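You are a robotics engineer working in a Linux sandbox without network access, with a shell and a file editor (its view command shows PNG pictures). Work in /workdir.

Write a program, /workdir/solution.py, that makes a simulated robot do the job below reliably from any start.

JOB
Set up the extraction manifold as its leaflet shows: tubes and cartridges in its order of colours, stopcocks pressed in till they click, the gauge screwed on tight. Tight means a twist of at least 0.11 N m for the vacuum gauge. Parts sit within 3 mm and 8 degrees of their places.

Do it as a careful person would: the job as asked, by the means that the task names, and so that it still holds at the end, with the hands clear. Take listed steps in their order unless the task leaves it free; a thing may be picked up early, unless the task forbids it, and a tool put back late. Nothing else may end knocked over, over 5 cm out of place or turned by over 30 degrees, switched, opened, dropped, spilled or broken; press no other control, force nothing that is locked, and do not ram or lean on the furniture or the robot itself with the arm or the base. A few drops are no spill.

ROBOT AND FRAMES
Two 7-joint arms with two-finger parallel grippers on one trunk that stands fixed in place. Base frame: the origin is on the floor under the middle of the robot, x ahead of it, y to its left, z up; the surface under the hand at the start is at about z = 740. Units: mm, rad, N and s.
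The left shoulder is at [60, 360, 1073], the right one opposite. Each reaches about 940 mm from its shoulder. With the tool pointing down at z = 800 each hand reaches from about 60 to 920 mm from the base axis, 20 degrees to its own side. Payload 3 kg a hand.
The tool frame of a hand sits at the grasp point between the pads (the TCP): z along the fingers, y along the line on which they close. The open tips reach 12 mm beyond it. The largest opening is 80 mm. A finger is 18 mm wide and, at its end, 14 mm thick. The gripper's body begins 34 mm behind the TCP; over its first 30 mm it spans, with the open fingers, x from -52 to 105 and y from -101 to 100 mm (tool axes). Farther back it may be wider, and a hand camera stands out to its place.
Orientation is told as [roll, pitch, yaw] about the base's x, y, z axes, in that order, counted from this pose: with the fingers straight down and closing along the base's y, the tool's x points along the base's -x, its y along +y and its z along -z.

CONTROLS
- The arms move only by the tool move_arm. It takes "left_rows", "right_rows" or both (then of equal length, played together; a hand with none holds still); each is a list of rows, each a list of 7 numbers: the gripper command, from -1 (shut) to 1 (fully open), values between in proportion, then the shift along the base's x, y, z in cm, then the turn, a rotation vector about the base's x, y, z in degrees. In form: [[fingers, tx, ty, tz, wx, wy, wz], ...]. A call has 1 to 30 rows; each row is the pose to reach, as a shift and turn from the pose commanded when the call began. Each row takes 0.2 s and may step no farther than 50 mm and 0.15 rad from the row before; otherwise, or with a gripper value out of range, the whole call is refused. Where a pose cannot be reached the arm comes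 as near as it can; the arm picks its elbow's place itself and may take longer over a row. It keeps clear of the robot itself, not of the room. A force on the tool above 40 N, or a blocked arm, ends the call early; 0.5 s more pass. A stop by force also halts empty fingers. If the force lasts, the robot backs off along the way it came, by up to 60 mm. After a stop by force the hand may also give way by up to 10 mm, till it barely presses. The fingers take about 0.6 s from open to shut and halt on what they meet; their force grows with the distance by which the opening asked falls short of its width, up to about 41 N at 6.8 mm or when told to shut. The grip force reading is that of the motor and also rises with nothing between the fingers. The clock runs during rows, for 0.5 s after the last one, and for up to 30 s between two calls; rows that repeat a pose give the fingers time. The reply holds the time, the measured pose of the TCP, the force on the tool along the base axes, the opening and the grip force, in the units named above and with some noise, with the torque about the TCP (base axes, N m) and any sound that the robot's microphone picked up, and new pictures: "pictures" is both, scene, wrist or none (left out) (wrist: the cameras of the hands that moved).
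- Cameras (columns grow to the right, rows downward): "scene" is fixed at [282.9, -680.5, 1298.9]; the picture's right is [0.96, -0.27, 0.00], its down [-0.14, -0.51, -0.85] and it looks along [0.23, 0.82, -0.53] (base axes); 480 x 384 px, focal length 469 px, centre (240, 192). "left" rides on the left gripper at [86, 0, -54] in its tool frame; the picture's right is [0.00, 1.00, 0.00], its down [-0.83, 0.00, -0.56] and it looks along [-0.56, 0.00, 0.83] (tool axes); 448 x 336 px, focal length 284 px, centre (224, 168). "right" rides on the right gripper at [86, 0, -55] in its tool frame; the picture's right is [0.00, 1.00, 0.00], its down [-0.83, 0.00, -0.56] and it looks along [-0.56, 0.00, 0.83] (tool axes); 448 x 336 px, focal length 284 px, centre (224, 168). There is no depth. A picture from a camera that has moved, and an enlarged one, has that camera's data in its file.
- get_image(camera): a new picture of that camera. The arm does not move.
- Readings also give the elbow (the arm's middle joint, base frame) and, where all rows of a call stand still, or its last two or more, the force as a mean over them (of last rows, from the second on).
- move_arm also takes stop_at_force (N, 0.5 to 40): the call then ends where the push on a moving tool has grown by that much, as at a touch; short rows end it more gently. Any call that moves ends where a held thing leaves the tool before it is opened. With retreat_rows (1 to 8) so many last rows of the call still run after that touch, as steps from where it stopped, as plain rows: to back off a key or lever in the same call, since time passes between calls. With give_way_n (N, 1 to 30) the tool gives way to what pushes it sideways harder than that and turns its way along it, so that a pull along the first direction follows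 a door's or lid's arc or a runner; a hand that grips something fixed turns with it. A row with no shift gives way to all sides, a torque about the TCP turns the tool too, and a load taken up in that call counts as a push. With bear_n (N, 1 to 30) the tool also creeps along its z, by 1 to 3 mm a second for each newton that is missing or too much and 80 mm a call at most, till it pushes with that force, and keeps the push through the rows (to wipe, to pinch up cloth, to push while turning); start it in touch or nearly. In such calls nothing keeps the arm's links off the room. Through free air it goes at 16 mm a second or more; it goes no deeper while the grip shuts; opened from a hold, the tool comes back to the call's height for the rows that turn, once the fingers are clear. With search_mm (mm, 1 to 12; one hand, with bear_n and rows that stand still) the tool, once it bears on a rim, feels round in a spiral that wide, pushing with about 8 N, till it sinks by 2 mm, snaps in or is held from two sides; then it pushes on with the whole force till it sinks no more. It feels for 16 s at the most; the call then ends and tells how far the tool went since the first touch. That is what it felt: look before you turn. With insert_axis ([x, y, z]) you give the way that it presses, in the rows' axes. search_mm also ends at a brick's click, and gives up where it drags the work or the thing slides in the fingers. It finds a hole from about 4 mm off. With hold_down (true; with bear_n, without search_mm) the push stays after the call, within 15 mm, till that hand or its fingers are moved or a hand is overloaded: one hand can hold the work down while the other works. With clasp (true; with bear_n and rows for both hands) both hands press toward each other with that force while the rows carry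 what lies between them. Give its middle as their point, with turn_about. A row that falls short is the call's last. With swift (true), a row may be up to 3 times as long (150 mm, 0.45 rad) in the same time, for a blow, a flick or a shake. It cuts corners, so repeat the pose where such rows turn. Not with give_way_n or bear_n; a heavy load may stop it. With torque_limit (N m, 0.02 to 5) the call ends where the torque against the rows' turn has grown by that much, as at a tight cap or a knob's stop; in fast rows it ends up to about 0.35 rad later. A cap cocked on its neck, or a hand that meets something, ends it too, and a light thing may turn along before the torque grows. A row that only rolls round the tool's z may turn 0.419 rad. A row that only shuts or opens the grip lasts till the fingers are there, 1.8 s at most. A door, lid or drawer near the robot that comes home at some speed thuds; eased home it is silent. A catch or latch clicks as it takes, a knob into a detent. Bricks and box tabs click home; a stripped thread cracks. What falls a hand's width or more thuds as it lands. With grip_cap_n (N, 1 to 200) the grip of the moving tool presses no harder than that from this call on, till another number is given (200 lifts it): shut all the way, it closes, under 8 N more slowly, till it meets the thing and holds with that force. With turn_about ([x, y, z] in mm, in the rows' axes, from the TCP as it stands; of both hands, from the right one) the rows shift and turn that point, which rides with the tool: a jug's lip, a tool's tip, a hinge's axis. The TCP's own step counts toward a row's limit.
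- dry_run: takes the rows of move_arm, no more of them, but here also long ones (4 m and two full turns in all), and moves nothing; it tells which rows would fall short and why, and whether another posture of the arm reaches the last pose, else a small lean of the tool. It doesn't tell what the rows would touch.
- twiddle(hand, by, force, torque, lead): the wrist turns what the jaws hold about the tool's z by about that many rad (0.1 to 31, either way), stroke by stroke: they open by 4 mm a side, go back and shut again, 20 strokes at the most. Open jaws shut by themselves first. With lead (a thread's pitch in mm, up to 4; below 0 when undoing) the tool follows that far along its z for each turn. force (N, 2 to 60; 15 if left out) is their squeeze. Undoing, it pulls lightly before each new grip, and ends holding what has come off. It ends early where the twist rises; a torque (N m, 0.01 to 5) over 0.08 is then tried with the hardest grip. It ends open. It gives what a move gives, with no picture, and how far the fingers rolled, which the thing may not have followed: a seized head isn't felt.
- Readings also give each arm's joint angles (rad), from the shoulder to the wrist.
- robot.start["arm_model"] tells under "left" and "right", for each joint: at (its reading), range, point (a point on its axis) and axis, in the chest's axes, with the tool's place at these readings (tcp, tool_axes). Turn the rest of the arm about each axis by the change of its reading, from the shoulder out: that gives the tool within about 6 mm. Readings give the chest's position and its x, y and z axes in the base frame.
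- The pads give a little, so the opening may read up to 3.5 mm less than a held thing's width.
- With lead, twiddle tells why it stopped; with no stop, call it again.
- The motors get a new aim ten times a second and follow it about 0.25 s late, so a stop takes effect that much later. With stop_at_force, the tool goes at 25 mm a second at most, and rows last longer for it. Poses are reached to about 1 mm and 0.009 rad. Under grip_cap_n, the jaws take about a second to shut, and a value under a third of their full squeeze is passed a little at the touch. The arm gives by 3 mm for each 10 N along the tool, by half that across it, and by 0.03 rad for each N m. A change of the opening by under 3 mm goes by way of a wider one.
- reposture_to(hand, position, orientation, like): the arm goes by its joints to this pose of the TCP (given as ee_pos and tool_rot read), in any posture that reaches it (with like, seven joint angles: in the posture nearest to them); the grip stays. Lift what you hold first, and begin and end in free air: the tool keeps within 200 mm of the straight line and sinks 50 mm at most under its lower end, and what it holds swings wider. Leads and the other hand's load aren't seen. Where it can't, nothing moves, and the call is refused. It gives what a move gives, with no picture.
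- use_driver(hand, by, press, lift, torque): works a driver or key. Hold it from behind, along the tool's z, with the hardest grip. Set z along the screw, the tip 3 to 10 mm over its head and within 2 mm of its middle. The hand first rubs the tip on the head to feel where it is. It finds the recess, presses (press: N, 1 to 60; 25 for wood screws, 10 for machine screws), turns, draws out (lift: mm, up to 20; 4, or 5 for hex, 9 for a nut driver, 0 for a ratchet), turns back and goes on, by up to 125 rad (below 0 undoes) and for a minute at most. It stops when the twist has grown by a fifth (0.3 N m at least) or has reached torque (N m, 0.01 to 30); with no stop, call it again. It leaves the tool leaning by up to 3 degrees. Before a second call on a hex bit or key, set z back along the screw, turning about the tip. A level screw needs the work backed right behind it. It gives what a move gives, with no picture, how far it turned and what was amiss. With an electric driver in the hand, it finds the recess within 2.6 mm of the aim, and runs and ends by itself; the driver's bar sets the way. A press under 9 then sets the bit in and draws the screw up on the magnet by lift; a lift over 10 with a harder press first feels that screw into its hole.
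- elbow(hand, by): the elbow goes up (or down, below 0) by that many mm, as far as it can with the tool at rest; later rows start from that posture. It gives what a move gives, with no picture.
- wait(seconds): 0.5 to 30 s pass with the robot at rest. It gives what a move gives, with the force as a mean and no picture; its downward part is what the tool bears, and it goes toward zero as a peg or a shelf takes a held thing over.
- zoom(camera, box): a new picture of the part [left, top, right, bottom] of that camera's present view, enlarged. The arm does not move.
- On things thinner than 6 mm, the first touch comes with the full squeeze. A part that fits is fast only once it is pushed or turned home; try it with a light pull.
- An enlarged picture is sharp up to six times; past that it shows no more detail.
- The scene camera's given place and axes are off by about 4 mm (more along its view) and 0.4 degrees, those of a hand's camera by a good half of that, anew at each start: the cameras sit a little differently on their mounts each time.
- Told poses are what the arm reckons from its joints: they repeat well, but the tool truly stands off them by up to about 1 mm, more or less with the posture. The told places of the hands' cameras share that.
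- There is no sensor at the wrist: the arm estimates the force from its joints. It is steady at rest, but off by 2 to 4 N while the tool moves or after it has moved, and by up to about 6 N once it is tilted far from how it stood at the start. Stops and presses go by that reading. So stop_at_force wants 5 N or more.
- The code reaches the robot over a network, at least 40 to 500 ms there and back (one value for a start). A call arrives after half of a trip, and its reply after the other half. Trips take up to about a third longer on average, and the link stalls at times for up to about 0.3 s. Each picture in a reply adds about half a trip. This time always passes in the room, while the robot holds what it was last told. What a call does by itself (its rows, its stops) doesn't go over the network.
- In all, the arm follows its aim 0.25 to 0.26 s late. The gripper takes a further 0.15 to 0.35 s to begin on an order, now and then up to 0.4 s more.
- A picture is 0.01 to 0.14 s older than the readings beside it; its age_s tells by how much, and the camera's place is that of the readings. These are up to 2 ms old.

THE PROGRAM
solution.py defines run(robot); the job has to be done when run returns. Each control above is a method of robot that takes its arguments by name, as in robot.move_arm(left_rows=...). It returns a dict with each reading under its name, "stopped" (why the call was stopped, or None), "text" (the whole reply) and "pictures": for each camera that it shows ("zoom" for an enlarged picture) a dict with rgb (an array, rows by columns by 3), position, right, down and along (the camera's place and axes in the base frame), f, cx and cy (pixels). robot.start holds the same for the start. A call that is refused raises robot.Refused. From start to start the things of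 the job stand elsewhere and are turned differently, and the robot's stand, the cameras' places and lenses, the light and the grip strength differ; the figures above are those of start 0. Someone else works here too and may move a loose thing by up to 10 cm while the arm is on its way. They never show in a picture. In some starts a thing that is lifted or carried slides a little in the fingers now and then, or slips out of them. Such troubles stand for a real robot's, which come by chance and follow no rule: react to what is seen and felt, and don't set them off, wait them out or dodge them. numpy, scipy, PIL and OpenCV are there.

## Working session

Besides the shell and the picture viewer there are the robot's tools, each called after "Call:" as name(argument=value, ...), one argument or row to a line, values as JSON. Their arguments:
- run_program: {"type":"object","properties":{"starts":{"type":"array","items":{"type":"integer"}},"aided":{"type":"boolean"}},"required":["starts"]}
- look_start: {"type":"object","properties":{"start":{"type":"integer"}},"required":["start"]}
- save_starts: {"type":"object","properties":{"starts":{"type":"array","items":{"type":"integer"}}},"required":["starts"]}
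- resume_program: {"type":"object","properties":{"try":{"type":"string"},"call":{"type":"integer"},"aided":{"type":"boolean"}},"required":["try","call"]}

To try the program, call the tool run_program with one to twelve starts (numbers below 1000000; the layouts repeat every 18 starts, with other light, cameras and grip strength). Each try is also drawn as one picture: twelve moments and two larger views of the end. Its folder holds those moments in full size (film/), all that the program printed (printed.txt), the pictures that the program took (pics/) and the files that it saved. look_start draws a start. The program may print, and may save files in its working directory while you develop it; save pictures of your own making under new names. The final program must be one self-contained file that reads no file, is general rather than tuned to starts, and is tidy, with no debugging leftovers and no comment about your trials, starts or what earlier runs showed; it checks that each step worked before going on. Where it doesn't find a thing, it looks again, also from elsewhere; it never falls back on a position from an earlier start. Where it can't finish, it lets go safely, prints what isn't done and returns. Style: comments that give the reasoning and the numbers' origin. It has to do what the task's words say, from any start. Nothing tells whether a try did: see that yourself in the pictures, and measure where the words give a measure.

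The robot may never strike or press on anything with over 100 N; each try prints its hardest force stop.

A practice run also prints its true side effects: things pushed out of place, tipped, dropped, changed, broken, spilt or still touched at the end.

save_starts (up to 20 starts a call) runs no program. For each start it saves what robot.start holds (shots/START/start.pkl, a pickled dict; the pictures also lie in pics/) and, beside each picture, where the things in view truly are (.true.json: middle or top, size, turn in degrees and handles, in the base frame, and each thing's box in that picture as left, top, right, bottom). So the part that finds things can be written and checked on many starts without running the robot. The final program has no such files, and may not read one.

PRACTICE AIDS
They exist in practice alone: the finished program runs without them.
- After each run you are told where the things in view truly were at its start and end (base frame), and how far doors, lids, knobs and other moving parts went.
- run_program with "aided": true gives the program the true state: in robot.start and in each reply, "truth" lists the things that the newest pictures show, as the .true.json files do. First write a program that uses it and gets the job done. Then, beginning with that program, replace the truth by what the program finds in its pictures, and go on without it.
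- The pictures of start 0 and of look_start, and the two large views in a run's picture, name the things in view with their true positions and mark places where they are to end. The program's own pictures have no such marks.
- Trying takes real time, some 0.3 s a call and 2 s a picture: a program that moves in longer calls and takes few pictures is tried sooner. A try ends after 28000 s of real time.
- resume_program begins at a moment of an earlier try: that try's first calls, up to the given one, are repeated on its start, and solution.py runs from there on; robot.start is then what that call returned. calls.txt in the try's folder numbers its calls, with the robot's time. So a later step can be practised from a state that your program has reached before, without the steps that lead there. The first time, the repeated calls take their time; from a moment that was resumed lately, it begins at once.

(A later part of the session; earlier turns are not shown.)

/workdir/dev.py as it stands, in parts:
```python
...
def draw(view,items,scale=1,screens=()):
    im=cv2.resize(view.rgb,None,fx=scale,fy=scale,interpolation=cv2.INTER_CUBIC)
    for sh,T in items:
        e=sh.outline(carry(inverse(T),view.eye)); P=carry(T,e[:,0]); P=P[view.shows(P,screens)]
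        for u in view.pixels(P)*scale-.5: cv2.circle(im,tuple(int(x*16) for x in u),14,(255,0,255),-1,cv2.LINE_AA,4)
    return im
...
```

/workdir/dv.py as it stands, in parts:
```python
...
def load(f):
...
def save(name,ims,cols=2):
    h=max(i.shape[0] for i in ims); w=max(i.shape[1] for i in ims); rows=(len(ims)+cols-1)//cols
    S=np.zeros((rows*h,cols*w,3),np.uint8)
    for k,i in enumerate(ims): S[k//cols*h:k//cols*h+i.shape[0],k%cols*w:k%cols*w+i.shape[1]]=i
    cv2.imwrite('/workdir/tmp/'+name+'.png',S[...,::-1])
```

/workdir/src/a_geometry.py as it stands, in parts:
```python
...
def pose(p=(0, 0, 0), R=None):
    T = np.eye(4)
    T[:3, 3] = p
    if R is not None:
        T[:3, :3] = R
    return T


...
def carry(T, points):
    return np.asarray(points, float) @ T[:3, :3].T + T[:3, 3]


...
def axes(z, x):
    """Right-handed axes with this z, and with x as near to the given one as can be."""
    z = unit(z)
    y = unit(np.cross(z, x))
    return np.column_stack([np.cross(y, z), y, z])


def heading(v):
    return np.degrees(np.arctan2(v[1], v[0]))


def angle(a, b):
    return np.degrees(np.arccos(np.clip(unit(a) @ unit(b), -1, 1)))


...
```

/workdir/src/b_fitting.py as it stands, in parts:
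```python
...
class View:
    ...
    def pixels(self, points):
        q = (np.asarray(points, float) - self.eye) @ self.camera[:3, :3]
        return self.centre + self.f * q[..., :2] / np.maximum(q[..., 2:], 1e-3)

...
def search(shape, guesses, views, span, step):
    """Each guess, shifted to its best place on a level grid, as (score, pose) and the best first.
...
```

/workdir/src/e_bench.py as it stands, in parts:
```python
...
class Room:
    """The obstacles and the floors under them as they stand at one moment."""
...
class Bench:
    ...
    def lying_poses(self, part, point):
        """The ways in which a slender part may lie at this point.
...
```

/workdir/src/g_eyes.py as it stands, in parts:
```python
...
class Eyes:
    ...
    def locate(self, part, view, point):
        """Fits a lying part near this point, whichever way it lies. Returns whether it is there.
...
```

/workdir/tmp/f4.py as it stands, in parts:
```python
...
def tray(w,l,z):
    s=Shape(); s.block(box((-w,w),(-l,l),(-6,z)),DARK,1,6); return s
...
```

```bash
cd /workdir && cat src/i_job.py; cat tmp/a6.py; cat ed.py
```

```text
# --------------------------------------------------------------------------------------------------
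# The job, in the leaflet's order
# --------------------------------------------------------------------------------------------------

TRIES = 5               # of each step
# Costs of plans. A plain grasp with room to spare costs 2; one with only 1.5 mm beside the fingers, 5 more.
EASY, SHIFTING = 6.0, 4.0


class Job:
    def __init__(self, robot):
        self.robot, self.bench = robot, Bench()
        self.mover = Mover(robot, self.bench)
        self.eyes = Eyes(self.bench, self.mover)
        self.hands = Hands(self.bench, self.mover, self.eyes)
        self.tight = False

    def attempt(self, step, *arguments):
        for _ in range(TRIES):
            try:
                return step(*arguments)
            except (Trouble, self.robot.Refused) as trouble:
                print(f'Trouble: {trouble}.')
                self.hands.recover()
        raise Trouble(f'it went wrong {TRIES} times over')

    def do(self):
        """Goes through the leaflet's steps, and once more through those that the last look finds undone."""
        bench = self.bench
        self.eyes.survey()
        self.attempt(self.sink_carrier)
        for colour, y in zip(bench.order, PLACES):
            self.attempt(self.stand_tube, next(tube for tube in bench.tubes if tube.colour == colour), y)
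        self.clear_round_tank()
        self.attempt(self.close_lid)
        # The inner ports come first, while the hand can still get at them past the outer ones.
        inner_first = sorted(zip(bench.order, PLACES), key=lambda pair: abs(pair[1]))
        for _ in range(2):
            for colour, y in inner_first:
                if not self.stopcock_at(y):
                    self.attempt(self.press_stopcock, y)
            for colour, y in inner_first:
                cartridge = next(part for part in bench.cartridges if part.colour == colour)
                if not cartridge.placed:
                    self.attempt(self.plug_cartridge, cartridge, y)
            self.attempt(self.click_again)
            if not bench.gauge.placed:
                self.attempt(self.set_gauge)
                self.attempt(self.tighten_gauge)
            self.review()
            if not self.undone():
                break

    def sink_carrier(self):
        """It is held by its 14 mm post, and stands 11 mm up in the tank."""
        carrier, tank = self.bench.carrier, self.bench.tank
        self.eyes.find(carrier)
        self.eyes.inspect(tank)
        seat = Seat(spun(tank.T @ pose(11 * Z), 180), TANK_TOP - 11)
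        arm, place = self.hands.pick(carrier, lambda: top_grasps(carrier, 108 * Z, 14, (90, 270), (0, -8, 8)), seat)
        self.hands.put(arm, place, seat, 110)

    def stand_tube(self, tube, y):
        """Only when they close across the tank do the fingers pass its rim. They let go 3 mm short."""
        carrier = self.bench.carrier
        self.eyes.find(tube)
        if not tube.upright:
            self.rack_tube(tube)
        y *= np.sign(carrier.T[:3, 1] @ self.bench.tank.T[:3, 1])
        seat = Seat(spun(carrier.T @ pose((0, y, 3.6)), 180), TANK_TOP - 14.6, 3)
        arm, place = self.hands.pick(tube, lambda: top_grasps(tube, 99 * Z, 16, (90, 270), (0, -8, 8, -15, 15)), seat, 20)
        self.hands.put(arm, place, seat)

    def rack_tube(self, tube):
        """Stands a fallen tube in a free hole of its rack, from where it can be taken from above."""
        taken = [other.T[:3, 3] for other in self.bench.tubes if other.T is not None and other.upright]
        feet = [foot for foot in carry(self.bench.tray.T, RACK_PLACES)
                if all(np.linalg.norm(foot - other) > 20 for other in taken)]
        seat = Seat([spun(pose(foot), 15) for foot in feet], 26, 1, 10)
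        self.hands.put(*self.fetch([tube], seat), seat)
        tube.T, tube.placed = pose(tube.T[:3, 3], self.bench.tray.T[:3, :3]), False

    def shift_cost(self, part, room=None):
        return self.hands.plan(part, self.hands.handling(part), room=room).cost

    def access(self, part, room):
        """The cost of getting at a lying part in this room, at once or by shifting it first."""
        direct = self.hands.plan(part, self.hands.handling(part, True), room=room).cost
        return direct if direct < EASY else min(direct, self.shift_cost(part, room) + SHIFTING)

    def clear_round_tank(self):
        """Shifts the parts that could not be got at once the manifold is built up.

        The hand is too bulky to reach down right beside the tank. For parts that lie there the tank
        is set aside for a while, which is possible only as long as its wall can be gripped.
        """
        bench = self.bench
        self.eyes.look_for(bench.parts)
        contents, loose = [bench.tank, bench.carrier, *bench.tubes], [bench.lid, *bench.scattered()]
        later, now, bare = bench.room(loose, True), bench.room(loose), bench.room(loose + contents)
        hemmed, trapped = [], False
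        for part in bench.scattered():
            cost = self.access(part, later)
            if cost > EASY + SHIFTING and cost > self.access(part, bare) + 2:
                hemmed.append(part)
                trapped |= self.shift_cost(part, now) > max(EASY, self.shift_cost(part, bare) + 2)
        within = {part: inverse(bench.tank.T) @ part.T for part in contents[1:]}
        if trapped:
            self.attempt(self.move_tank, within, [part.middle for part in hemmed])
        try:
            for part in hemmed:
                self.attempt(self.free, part)
        finally:
            if trapped:
                self.attempt(self.move_tank, within, [])

    def move_tank(self, within, away_from):
        """Carries the tank by its front wall: well away from these points or, with none, back home.

        `within` gives the poses, in the tank, of the parts that ride along.
        """
        bench, tank = self.bench, self.bench.tank
        self.eyes.find(tank)
        for part in within:
            part.T = None
        if away_from:
            grid = itertools.product(range(-140, 61, 10), range(-100, 231, 10))
            places = np.array([bench.tray.T @ pose((x, y, 0)) for x, y in grid])
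            costs = -np.min([np.minimum(np.linalg.norm(places[:, :3, 3] - point, axis=1), 300) for point in away_from], 0)
        else:
            places = np.array([bench.home @ pose((x, y, 0)) for x, y in itertools.product(range(-25, 26, 5), repeat=2)])
            costs = 0
        costs = costs + np.linalg.norm(places[:, :3, 3] - bench.home[:3, 3], axis=1) / 2
        free = bench.room([tank]).relief(12, -1).rise(places, tank.skin) < 0
        if not free.any():
            raise Trouble('there is no room for the tank')
        seat = Seat(places[free][costs[free].argsort()[:10]], TANK_TOP)
        arm, place = self.hands.pick(tank, lambda: top_grasps(tank, (-40.5, 0, 118), 8, (90, 270), (0, -8, 8)), seat)
        # Its 18 N make it hang 4 degrees askew in the pads, which the hand makes up for.
        arm.grip = inverse(arm.tool) @ nudged(tank.T, np.r_[0, 0, 0, 4 * tank.T[:3, 1]], arm.tool[:3, 3])
        # Under that weight the arm also sags by 5 mm, and so much further must it go to be rid of it.
        self.hands.set_down(arm, shifted(place, -6 * Z), 30)
        tank.T = place
        self.eyes.inspect(tank)
        for part, T in within.items():
            part.T = tank.T @ T

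    def free(self, part):
        """Shifts a part to a clear spot, and before it those of its neighbours that are in the way."""
        bench = self.bench
        self.eyes.find(part)
        for _ in range(3):
            near = [other for other in bench.scattered() if other is not part and np.linalg.norm(other.middle - part.middle) < 130]
            cost = self.shift_cost(part)
            if cost < EASY or not near or cost < self.shift_cost(part, bench.room([part, *near])) + 2:
                break
            self.hands.shift(min(near, key=lambda other: self.shift_cost(other)
                                 + min(self.shift_cost(part, bench.room([part, other])), 20)
                                 + np.linalg.norm(other.middle - part.middle) / 50))
        self.hands.shift(part)

    def fetch(self, parts, seat):
        """Picks up the handiest of these lying parts so that it can be stood on the seat."""
        hands = self.hands
        costs = [hands.plan(part, hands.handling(part, True), seat).cost for part in parts]
        part = parts[int(np.argmin(costs))]
        if min(costs) > EASY + 2:
            shifts = [self.shift_cost(part) for part in parts]
            if min(costs) == np.inf or min(costs) > min(shifts) + SHIFTING:
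                part = parts[int(np.argmin(shifts))]
                self.free(part)
        return hands.pick(part, lambda: hands.handling(part, True), seat)

    def close_lid(self):
        lid, tank = self.bench.lid, self.bench.tank
        self.eyes.find(lid)
        seat = Seat(spun(tank.T @ pose((TANK_TOP - PLUG) * Z), 180), PLUG, force=10)
        arm, place = self.hands.pick(lid, lambda: top_grasps(lid, 35.5 * Z, 14, (0, 180), (0, -8, 8, -15, 15)), seat)
        self.hands.insert(arm, place, seat)
        self.hands.let_go(arm)
        self.hands.check(lid, place)

    def port(self, y):
        """Where a stopcock sits at this y of the tank, with its handle to the front as the leaflet shows."""
        lid, front = self.bench.lid.T, self.bench.tank.T[:3, 0]
        return lid @ pose(R=about(Z, 0 if lid[:3, 0] @ front > 0 else 180)) @ pose((0, y, LID_TOP), about(Z, 180))

    def stopcock_at(self, y):
        return next((part for part in self.bench.stopcocks
                     if part.placed and np.linalg.norm((part.T - self.port(y))[:3, 3]) < 10), None)

    def unclicked(self):
        """How many of the stopcocks in the lid have, by ear, not clicked in or come loose again."""
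        return sum(part.placed for part in self.bench.stopcocks) - sum(arm.clicks for arm in self.mover.arms)

    def press_stopcock(self, y):
        """Stands a stopcock loosely in an outer port, takes it anew from above, and presses it home.

        Once it has clicked it no longer turns, and the way it lay decides where its handle points in
        the first grasp. Let go 4 mm short, it drops into the port without a click.
        """
        bench, hands = self.bench, self.hands
        loose = [part for part in bench.stopcocks if not part.placed]
        self.eyes.look_for(loose)
        loose = [part for part in loose if part.T is not None]
        if not loose:
            raise Trouble('no loose stopcock is to be seen')
        stopcock = next((part for part in loose if part.upright), None)
        if not stopcock:
            outer = [self.port(end) for end in ((y,) if abs(y) == PLACES[0] else (PLACES[0], PLACES[-1]))]
            seat = Seat([spun(port, 15) for port in outer], 8.8, 4, 13)
            arm, place = self.fetch(loose, seat)
            stopcock = arm.load
            hands.insert(arm, place, seat)
            hands.let_go(arm)
            stopcock.T = shifted(place, Z)
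        seat = Seat(self.port(y), 8.8, force=13)
        arm, place = hands.pick(stopcock, lambda: top_grasps(stopcock, 24 * Z, 14, (90, 270), (0, -8, 8)), seat)
        clicks = arm.clicks
        hands.insert(arm, place, seat)
        if arm.clicks == clicks:
            hands.lower(arm, shifted(stopcock.T, -6 * Z), 20, 1.5)
        hands.let_go(arm)
        hands.check(stopcock, place, arm)
        if self.unclicked() > 0:
            hands.press(carry(stopcock.T, 25 * Z))

    def plug_cartridge(self, cartridge, y):
        """Its tip goes 10 mm into the stopcock, till its shoulder bears."""
        self.eyes.find(cartridge)
        stopcock = self.stopcock_at(y)
        seat = Seat(spun(stopcock.T @ pose(25 * Z), 15), 9.8, force=14, socket=stopcock)
        self.hands.put(*self.fetch([cartridge], seat), seat)

    def click_again(self):
        """A push from the side can pop a stopcock out of its catch; one on its cartridge clicks it back in."""
        for cartridge in self.bench.cartridges:
            if self.unclicked() > 0:
                self.hands.press(carry(cartridge.T, 66 * Z))

    def gauge_tool(self, yaw):
        """The tool over the gauge, its camera away from the tank, turned from there by this yaw."""
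        return self.bench.gauge.T @ pose(34 * Z) @ pose(R=self.bench.gauge.T[:3, :3].T @ self.bench.tank.T[:3, :3]
                                                        @ about(Z, 90 + yaw) @ DOWN)

    def set_gauge(self):
        """Its neck drops 6 mm over the valve's stud before the thread takes."""
        gauge = self.bench.gauge
        self.eyes.find(gauge)
        seat = Seat(spun(self.bench.tank.T @ pose((0, -143, 76)), 15), 6)
        arm, place = self.fetch([gauge], seat)
        self.hands.put(arm, place, seat)

    def tighten_gauge(self):
        """Turns it 40 degrees at a time, which is all that the hand can swing beside the tank.

        The thread is 4 turns long. The pads slip at 0.3 N m, so 0.2 leaves a margin on either side.
        """
        gauge, room = self.bench.gauge, self.bench.room([self.bench.gauge])
        ends = np.array([self.gauge_tool(20), self.gauge_tool(-20)])
        arm = min(self.mover.arms, key=lambda hand: strain(hand, ends, room).sum())
        self.mover.travel(arm, shifted(ends[0], 50 * Z), 50)
        if arm.move(ends[0], step=5, stop_at_force=10):
            raise Trouble('the fingers met something on their way down to the gauge')
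        stops = 0
        for stroke in range(60):
            arm.move(shifted(ends[0], -min(stroke / 9, 4) * Z), opening=48)
            arm.note(self.robot.twiddle(hand=arm.name, by=0.7, force=15, torque=0.2, lead=1))
            stops = stops + 1 if 'rose to the torque' in (arm.reply['stopped'] or '') else 0
            if stops == 2:          # a second stroke confirms that it was the gauge that resisted
                break
        arm.move(shifted(arm.tool, 60 * Z), step=15, opening=50)
        self.tight = stops == 2
        if not self.tight:
            raise Trouble('the gauge does not come tight')

    def review(self):
        """Looks at the manifold from the front, for parts that later work has knocked off or raised."""
        bench = self.bench
        arm = self.mover.vantage(carry(bench.tank.T, 180 * Z), 280, unit((0.85, 0, -0.5)))
        for part in (*bench.stopcocks, *bench.cartridges):
            try:
                self.eyes.inspect(part, arm)
            except Trouble as trouble:
                print(f'Trouble: {trouble}.')
        for part in bench.cartridges:
            if part.placed and part.T[2, 3] > self.port(0)[2, 3] + 25 + 2.5:
                self.hands.press(carry(part.T, 66 * Z))

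    def undone(self):
        return ([part.name for part in self.bench.parts if not part.placed]
                + ['clicking every stopcock in'] * (self.unclicked() > 0) + ['tightening the gauge'] * (not self.tight))

    def withdraw(self):
        for arm in self.mover.arms:
            try:
                if arm.load:
                    self.hands.let_go(arm)
                self.mover.park(arm)
            except (Trouble, self.robot.Refused) as trouble:
                print(f'Trouble: {trouble}.')


def run(robot):
    job = Job(robot)
    try:
        job.do()
    except (Trouble, robot.Refused) as trouble:
        print(f'Stopping: {trouble}.')
    job.withdraw()
    print(f'Not done: {", ".join(job.undone())}.' if job.undone() else 'The manifold is set up.')
from a2 import *
import time
class B(Bench):
    def room(s,but=(),finished=False): return Room(s.S,[])
KIT={2:(550,108),12:(600,8),15:(500,208),0:(550,108)}
for f,err,tilt,tt in entries('(measure|locate) .*(cartridge|stopcock)'):
    if tilt<30 or np.abs(err).max()>30: continue
    th,T0,T,V,A,S=load(f)
    if T is None: continue
    st=int(re.search(r'start(\d+)',f)[1]); b=B(); b.S=S; b.tray.T=pose((*KIT[st],746))
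    true=carry(T,(0,0,29.5) if th.colour else (5,0,8))-err
    t=time.time(); ok=Eyes(b,None).locate(th,V[0],carry(T0,th.core) if 'measure' in f else T0[:3,3])
    e=carry(th.T,(0,0,28) if th.colour else (5,0,8))-true
    if np.abs(e).max()>1.3 or np.abs(err).max()>1.5 or not ok or abs(tt-89)>2: print(f[-30:-4],th.name,ok,'old',err,tilt,'new',e.round(1),round(angle(th.T[:3,2],Z)),'true',tt,f'{time.time()-t:.1f}s')
def sub(f,a,b,n=1):
    f='/workdir/src/'+[x for x in __import__('os').listdir('/workdir/src') if x.startswith(f)][0] if len(f)==1 else f
    s=open(f).read(); assert s.count(a)>=1,(f,a); assert n is None or s.count(a)==n,(f,a,s.count(a)); open(f,'w').write(s.replace(a,b))
def between(f,a,b,new):
    """replace from the start of a up to (not including) b; b=None: to the end"""
    f='/workdir/src/'+[x for x in __import__('os').listdir('/workdir/src') if x.startswith(f)][0] if len(f)==1 else f
    s=open(f).read(); assert s.count(a)==1,(f,a,s.count(a)); i=s.index(a); j=len(s) if b is None else s.index(b,i+len(a)); open(f,'w').write(s[:i]+new+s[j:])
```

```bash
cd /workdir && cat tmp/a7.py tmp/a2.py dv.py tmp/a8.py sim.py; ls runs | tail -30
```

```text
from a2 import *
import dev
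class B(Bench):
    def room(s,but=(),finished=False): return Room(s.S,[])
KIT={2:(550,108),12:(600,8),15:(500,208),0:(550,108)}
ims=[]
_fit=dev.fit
for f in ['020_start12/v0016_locate','020_start12/v0025_locate','020_start2/v0014_locate','020_start12/v0482_measure','020_start0/v0338_measure','020_start2/v0013_locate']:
    th,T0,T,V,A,S=load(f'/workdir/runs/{f}.pkl')
    st=int(re.search(r'start(\d+)',f)[1]); b=B(); b.S=S; b.tray.T=pose((*KIT[st],746))
    def fit2(*a,**k):
        r=_fit(*a,**k); print('   ',round(r[1],2),carry(r[0],th.core).round(1),round(heading(r[0][:3,2])),round(angle(r[0][:3,2],Z)),round(angle(a[1][:3,2],Z))); return r
    dev.fit=fit2; p=carry(T0,th.core) if 'measure' in f else T0[:3,3]
    print(f,p,[(round(s,2),round(heading(G[:3,2]))) for s,G in search(th.shape,b.lying_poses(th,p),V,18,2)[:6]]); Eyes(b,None).locate(th,V[0],p)
    ims.append(draw(V[0],[(th.shape,th.T)],1.3))
save('a1',ims,3)
import sys,re; sys.path.insert(0,'/workdir')
from dv import *
def entries(pat,runs='020'):
    for lg in sorted(glob.glob(f'/workdir/runs/{runs}_start*/log.txt')):
        for l in open(lg):
            m=re.match(r'\[(\d+) \d+s\]\s+(measure|grip|locate) (.*?) \[.*tilt (\d+) ERR \[(.*?)\] ttilt (\d+)',l)
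            if m and re.search(pat,m[2]+' '+m[3]):
                yield lg.replace('log.txt',f'v{int(m[1]):04d}_{m[2]}.pkl'),np.array(m[5].split(),float),int(m[4]),int(m[6])
if __name__=='__main__':
    ims=[]
    zs=np.arange(-14,72,.1); ys=np.arange(-13,13,.1)
    for f,err,tilt,tt in entries('(grip|measure) .*cartridge'):
        if abs(tilt-tt)>0 or np.abs(err).max()>5: continue
        th,T0,T,V,A,S=load(f); v=V[0]; T=shifted(T,-err); e=carry(inverse(T),v.eye)
        if 'measure' in f and tilt<20: continue
        u=unit(e*(1,1,0)); w=np.cross(Z,u)
        r=np.where(zs<0,2.2,7.8)[:,None]; front=np.sqrt(np.maximum(r**2-ys**2,0))
        P=zs[:,None,None]*Z+ys[None,:,None]*w+front[...,None]*u
        ims.append(sample(v.rgb,v.pixels(carry(T,P))))
    print(len(ims)); ims=ims[::2][:12]
    out=np.concatenate([i[:,60:200] for i in ims],1)
    for z in range(-10,71,5): cv2.line(out,(0,int((z+14)*10)),(15,int((z+14)*10)),(255,0,255)); cv2.putText(out,str(z),(16,int((z+14)*10)+4),0,.4,(255,0,255))
    save('a1',[out],1)
from dev import *
def load(f):
    kind,colour,T0,T,views,arms,solids=pickle.load(open(f,'rb'))
    shape={'stopcock':STOPCOCK,'lid':LID,'tank':TANK,'carrier':CARRIER,'gauge':GAUGE}.get(kind) or (CARTRIDGES if kind=='cartridge' else TUBES)[colour]
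    V=[];A=[]
    for d in views:
        k=int(np.argmin([np.linalg.norm((a[1]@MOUNT)[:3,3]-d['camera'][:3,3]) for a in arms]))
        v=View(d,d['camera'],arms[k][0]); v.clear=d['clear']; V.append(v); A.append(arms[k])
    th=Thing(kind,shape,colour); th.T=T0
    return th,T0,T,V,A,[Solid(*s) for s in solids]
def save(name,ims,cols=2):
    h=max(i.shape[0] for i in ims); w=max(i.shape[1] for i in ims); rows=(len(ims)+cols-1)//cols
    S=np.zeros((rows*h,cols*w,3),np.uint8)
    for k,i in enumerate(ims): S[k//cols*h:k//cols*h+i.shape[0],k%cols*w:k%cols*w+i.shape[1]]=i
    cv2.imwrite('/workdir/tmp/'+name+'.png',S[...,::-1])
import sys; sys.path.insert(0,'/workdir')
from dev import *
b,A,s=fake(13); job=Job(FakeRobot(s['start']))
for x in (job,job.mover,job.eyes,job.hands): x.bench=b
b.home=b.tank.T; b.carrier.T=b.tank.T@pose(11*Z)
print('leaflet',(b.leaflet.T[:3,3]-b.tray.T[:3,3]).round(),heading(b.leaflet.T[:3,0]))
for tube,y in zip(b.tubes,PLACES):
    g=top_grasps(tube,99*Z,16,(90,270),(0,-8,8,-15,15)); room=b.room([tube]); r=roomy(room,g)
    print(tube.name,len(r),room.relief(4).rise(g.tools,HAND).round())
    for a in A:
        print('  ',a.name,strain(a,r.tools,room).round(1), a.solve(r.tools)[1].round(2))
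        seat=Seat(spun(b.carrier.T@pose((0,y,3.6)),180),118,3)
        print('     ',np.round([job.hands.best_place(a,tube,r[k:k+1],seat,room)[0] for k in range(len(r))],1))
"""Kinematic dry run of the job's planning with perfect sight. usage: sim.py layouts... (>=100: random layout)"""
import sys; sys.path.insert(0,'/workdir')
from dev import *
import traceback
class Rob(FakeRobot):
    class Refused(Exception): pass
    def twiddle(s,**k): return None
S=type('S',(),{})
def move(self,*goals,step=45.,opening=None,hold=0,**o):
    if opening is not None: self.opening=min(opening,80); self.gap=self.opening if opening>0 else S.shut
    last=self.tool; room=S.b.room([self.load]) if 'stop_at_force' not in o else None
    for g in goals:
        S.t+=.2*(int(max(np.linalg.norm((g-last)[:3,3])/step,np.linalg.norm(rotvec(g[:3,:3]@last[:3,:3].T))/.135))+1); last=g
        j,m=self.solve([g],self.joints)
        if m[0]<0: j,m=self.solve([g]); S.notes.append(f'IK!{sys._getframe(1).f_code.co_name}{g[:3,3].round()}{g[:3,2].round(1)}' if m[0]<0 else 'ik')
        self.joints=j[0]
    S.t+=.8+.2*hold; self.tool=goals[-1]
    if self.load: self.load.T=self.tool@self.grip
Arm.move=move
def swing(self,g,j): self.tool,self.joints=g,j; S.notes.append('swing'); S.t+=3
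Arm.swing=swing
_glide=Mover.glide
def glide(s,a,g,o=None):
    T=a.tool; r=_glide(s,a,g,o)
    if not r: S.notes.append(f'noroute{a.name[0]}{T[:3,3].round()}{T[:3,2].round(1)}->{g[:3,3].round()}{g[:3,2].round(1)}')
    return r
Mover.glide=glide
pass; Arm.look=lambda s,p=None:None; Hands.lower=(lambda f:lambda s,a,p,force,step:None if force==20 else f(s,a,p,force,step))(Hands.lower)
_note=Arm.note
def note(s,r):
    if r is None: s.reply={'stopped':'rose to the torque'}
    else: _note(s,r)
Arm.note=note
Eyes.survey=lambda s:None; Eyes.measure=lambda s,t,v:True; Eyes.measure_grip=lambda s,a,b=None:None; Job.unclicked=lambda s:0
def locate(s,part,v,p):
    yaw=heading(part.T[:3,2]); c=list(s.bench.lying_poses(part,p))
    part.T=min(c,key=lambda T:np.linalg.norm(T[:3,:3]-part.T[:3,:3])); return True
Eyes.locate=locate
_plan=Hands.plan
def plan(s,thing,grasps,seat=None,arm=None,room=None):
    p=_plan(s,thing,grasps,seat,arm,room)
    if arm and p.arm:
        S.shut=p.grasp.shut[0]; stand=thing.slender and not thing.upright and seat
        if thing.kind in('tank','gauge') or p.cost>3 or (thing.slender and not thing.upright): S.notes.append(f"{'~' if seat is None else ''}{thing.kind[0] if thing.slender else thing.kind[:4]}{arm.name[0].upper()}{p.cost:.0f}")
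    return p
Hands.plan=plan
def scatter(b,rnd):
    P=b.stopcocks+b.cartridges
    for p in P+[b.gauge]: p.T=None
    while True:
        q=carry(b.tray.T,(rnd.uniform(-225,-60),rnd.uniform(-350,200),0)); q[2]=b.ground(q); b.gauge.T=pose(q)
        if b.level(b.gauge.points()) and min(s.distance(b.gauge.points()).min() for s in b.room([b.gauge]).solids)>5: break
    for p in P:
        while True:
            q=carry(b.tray.T,(rnd.uniform(-235,150),rnd.uniform(-470,110),0)); q[2]=b.ground(q)
            c=list(b.lying_poses(p,q)); p.T=c[rnd.integers(len(c))]
            if min(s.distance(p.points()).min() for s in b.room([p]).solids)>3: break
for i in map(int,sys.argv[1:]):
    b,A,s=fake(i%18); t0=time.time(); job=Job(Rob(s['start'])); S.notes=[]; S.t=0
    if i>=100: scatter(b,np.random.default_rng(i))
    for x in (job,job.mover,job.eyes,job.hands): x.bench=b
    S.b=b; b.order=list(COLOURS); b.home=b.tank.T
    try: job.do(); job.withdraw(); r='ok'
    except Trouble as e: r='FAIL '+str(e)+' '+str([(p.name,(p.middle-b.tray.T[:3,3])[:2].round(),round(heading(p.T[:3,2]))) for p in b.scattered()])
    except Exception: r=traceback.format_exc()
    print(i,b.tray.T[:2,3].round(),r,f'cpu {time.time()-t0:.0f} t {S.t:.0f}',*S.notes,flush=True)
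009_start2
009_start6
009_start8
010_start0
010_start1
010_start10
010_start11
010_start12
010_start13
010_start14
010_start3
010_start4
010_start5
010_start7
010_start9
011_start15
011_start16
011_start17
012_start2
013_start2
014_start2
015_start2
016_start2
017_start2
018_start2
019_start2
020_start0
020_start12
020_start15
020_start2
```

```bash
cd /workdir/tmp && cat > a7.py <<'E'
from a2 import *
import dev
class B(Bench):
    def room(s,but=(),finished=False): return Room(s.S,[])
KIT={2:(550,108),12:(600,8),15:(500,208),0:(550,108)}
ims=[]
_fit=dev.fit
for f in sys.argv[1:]:
    th,T0,T,V,A,S=load(f'/workdir/runs/{f}.pkl')
    st=int(re.search(r'start(\d+)',f)[1]); b=B(); b.S=S; b.tray.T=pose((*KIT[st],746))
    def fit2(*a,**k):
        r=_fit(*a,**k); print('   ',round(r[1],2),carry(r[0],th.core).round(1),round(heading(r[0][:3,2])),round(angle(r[0][:3,2],Z)),round(angle(a[1][:3,2],Z))); return r
    dev.fit=fit2; p=carry(T0,th.core) if 'measure' in f else T0[:3,3]
    print(f,p,[(round(s,2),round(heading(G[:3,2]))) for s,G in search(th.shape,b.lying_poses(th,p),V,18,2)[:6]]); Eyes(b,None).locate(th,V[0],p)
    ims.append(draw(V[0],[],1.2)); ims.append(draw(V[0],[(th.shape,th.T)],1.2))
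save('a1',ims,2)
E
python a7.py 020_start12/v0016_locate 020_start2/v0412_measure 020_start2/v0428_measure
```

```text
020_start12/v0016_locate [ 556.87 -458.    747.  ] [(np.float64(0.61), -80), (np.float64(0.6), -70), (np.float64(0.57), 100), (np.float64(0.47), 110), (np.float64(0.41), 90), (np.float64(0.41), -90)]
    0.25 [ 557.6 -461.7  749.4] -78 87 88
    0.35 [ 558.1 -463.8  749.2] -78 88 88
    0.14 [ 559.5 -468.2  749.3] -80 87 88
    0.35 [ 560.2 -474.5  749.3] 104 88 88
    0.4 [ 559.7 -472.3  749.2] 104 86 88
    0.32 [ 558.6 -468.3  749.3] 104 87 88
020_start2/v0412_measure [468.28 215.2  755.19] [(np.float64(0.55), 170), (np.float64(0.55), -10), (np.float64(0.54), 0), (np.float64(0.52), 180), (np.float64(0.39), -20), (np.float64(0.38), 10)]
    0.31 [476.7 219.4 755.7] 175 88 88
    0.29 [475.9 219.5 755.9] 175 90 88
    0.3 [471.1 219.9 755.5] 175 86 88
    0.29 [468.1 221.2 755.3] -7 88 88
    0.3 [469.5 221.  754.8] -7 89 88
    0.12 [476.7 220.5 755.3] -9 88 88
020_start2/v0428_measure [451.51 286.61 754.86] [(np.float64(0.64), 90), (np.float64(0.61), 80), (np.float64(0.48), -100), (np.float64(0.48), -90), (np.float64(0.42), 100), (np.float64(0.41), 70)]
    0.2 [451.2 286.3 755.3] 89 88 88
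    0.37 [450.8 288.5 754.5] 87 88 88
    0.13 [451.4 292.1 755.3] 89 88 88
    0.36 [451.2 299.3 755.5] -95 86 88
    0.38 [451.  296.1 755.3] -95 87 88
    0.24 [450.7 292.8 755.5] -95 88 88
```

View /workdir/tmp/a1.png

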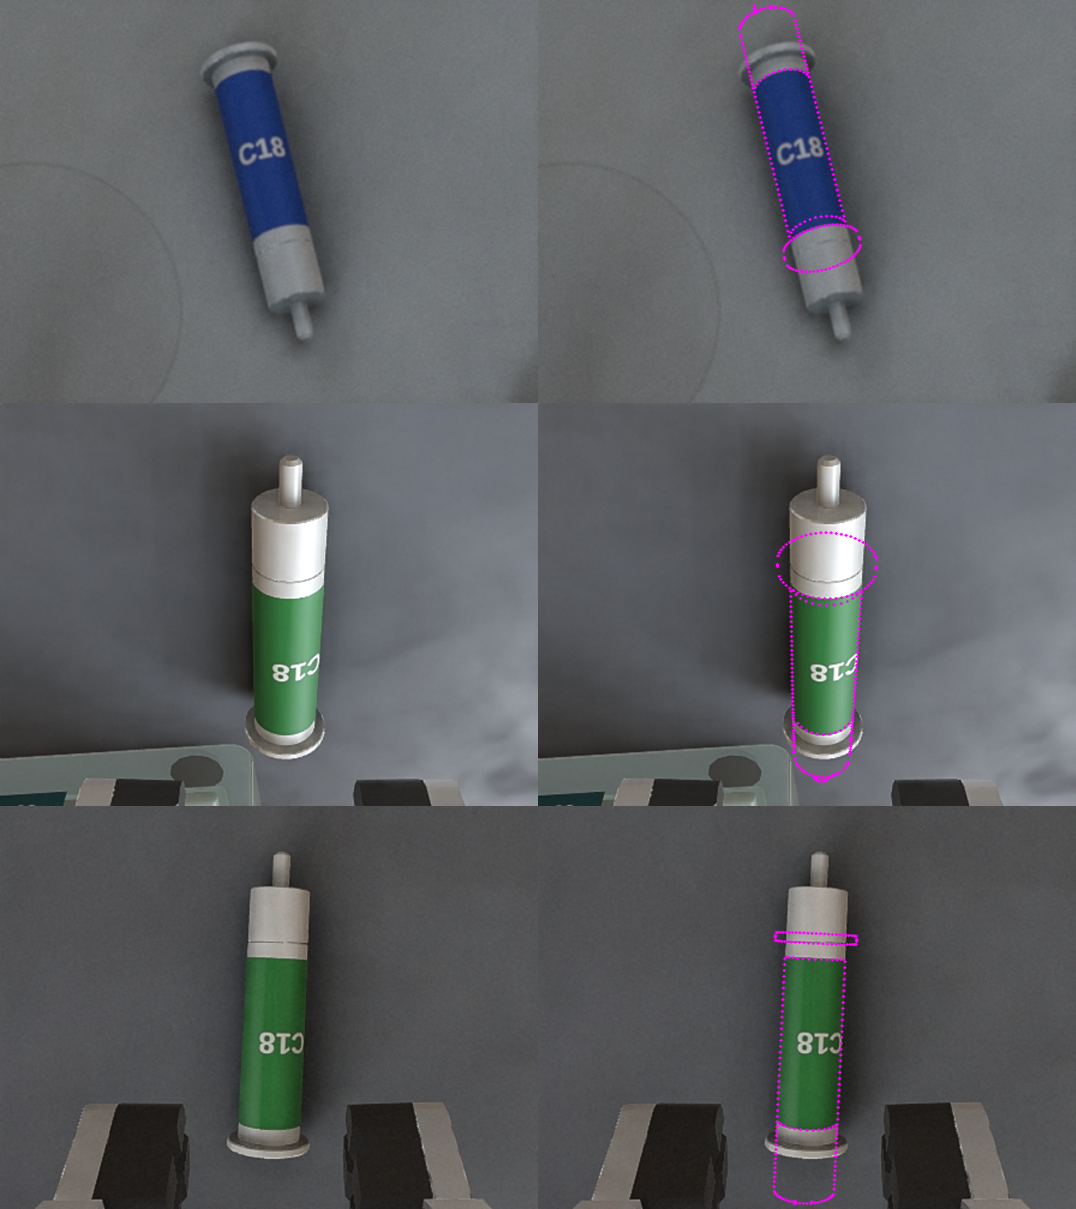

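```bash
cd /workdir/tmp && cat > a9.py <<'E'
from a2 import *
import dev
class B(Bench):
    def room(s,but=(),finished=False): return Room(s.S,[])
KIT={2:(550,108),12:(600,8),15:(500,208),0:(550,108)}
ims=[]
_fit=dev.fit
for f in sys.argv[1:]:
    th,T0,T,V,A,S=load(f'/workdir/runs/{f}.pkl')
    st=int(re.search(r'start(\d+)',f)[1]); b=B(); b.S=S; b.tray.T=pose((*KIT[st],746)); R=[]
    def fit2(*a,**k):
        r=_fit(*a,**k); R.append(r); return r
    dev.fit=fit2; p=carry(T0,th.core) if 'measure' in f else T0[:3,3]
    Eyes(b,None).locate(th,V[0],p)
    G=max(R[:3],key=lambda r:r[1])[0]
    im=draw(V[0],[(th.shape,G)],2.6); px=V[0].pixels(carry(G,th.core))*2.6; x=int(px[0]); ims.append(im[:,max(x-190,0):x+190])
    for sp in [(4,4,.5,5,1,6),(4,4,5,5,3,6)]:
        r=_fit(th.shape,G,V,3,sp,axes(Z,G[:3,2]),(),th.core); print(f,round(r[1],2),carry(r[0],th.core).round(1),angle(r[0][:3,2],Z).round(1))
save('a1',ims,3)
E
python a9.py 020_start12/v0016_locate 020_start2/v0412_measure 020_start2/v0428_measure; grep -E "^\[(412|428) " ../runs/020_start2/log.txt;  grep -E "^\[(16) " ../runs/020_start12/log.txt
```

```text
020_start12/v0016_locate 0.7 [ 557.6 -464.1  749.2] 88.7
020_start12/v0016_locate 0.7 [ 557.5 -463.8  749.8] 89.3
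020_start2/v0412_measure 0.33 [476.5 219.5 756. ] 88.6
020_start2/v0412_measure 0.38 [474.1 219.6 757.8] 89.4
020_start2/v0428_measure 0.71 [450.4 288.6 754.3] 87.8
020_start2/v0428_measure 0.7 [450.4 288.6 754.1] 87.6
[412 805s]   measure green cartridge [0.66] moved [-1.1  4.5  0.6] [-0.  1.  1.] at [462. 221. 755.] tilt 89 ERR [-0.2 -0.2  0.1] ttilt 88
[412 805s]   grasp green cartridge right cost 3.0 toolz [ 0.03 -0.   -1.  ] w 26 axis [-1.    0.    0.01] at [23.1  0.   6.6]
[428 841s]   measure green cartridge [0.68] moved [-2.9  0.6 -0.3] [-0.  0. -3.] at [450. 282. 754.] tilt 88 ERR [ 0.8  0.7 -0.8] ttilt 88
[428 841s]   grasp green cartridge left cost 2.4 toolz [-0.05 -0.61 -0.79] w 26 axis [-0.77 -0.   -0.64] at [34.7  0.  41.6]
[16 42s]   locate blue cartridge [0.71, 0.41] p [ 557. -458.  747.] at [ 556. -457.  749.] tilt 88 ERR [ 0.8 -2.4 -0.1] ttilt 88
```

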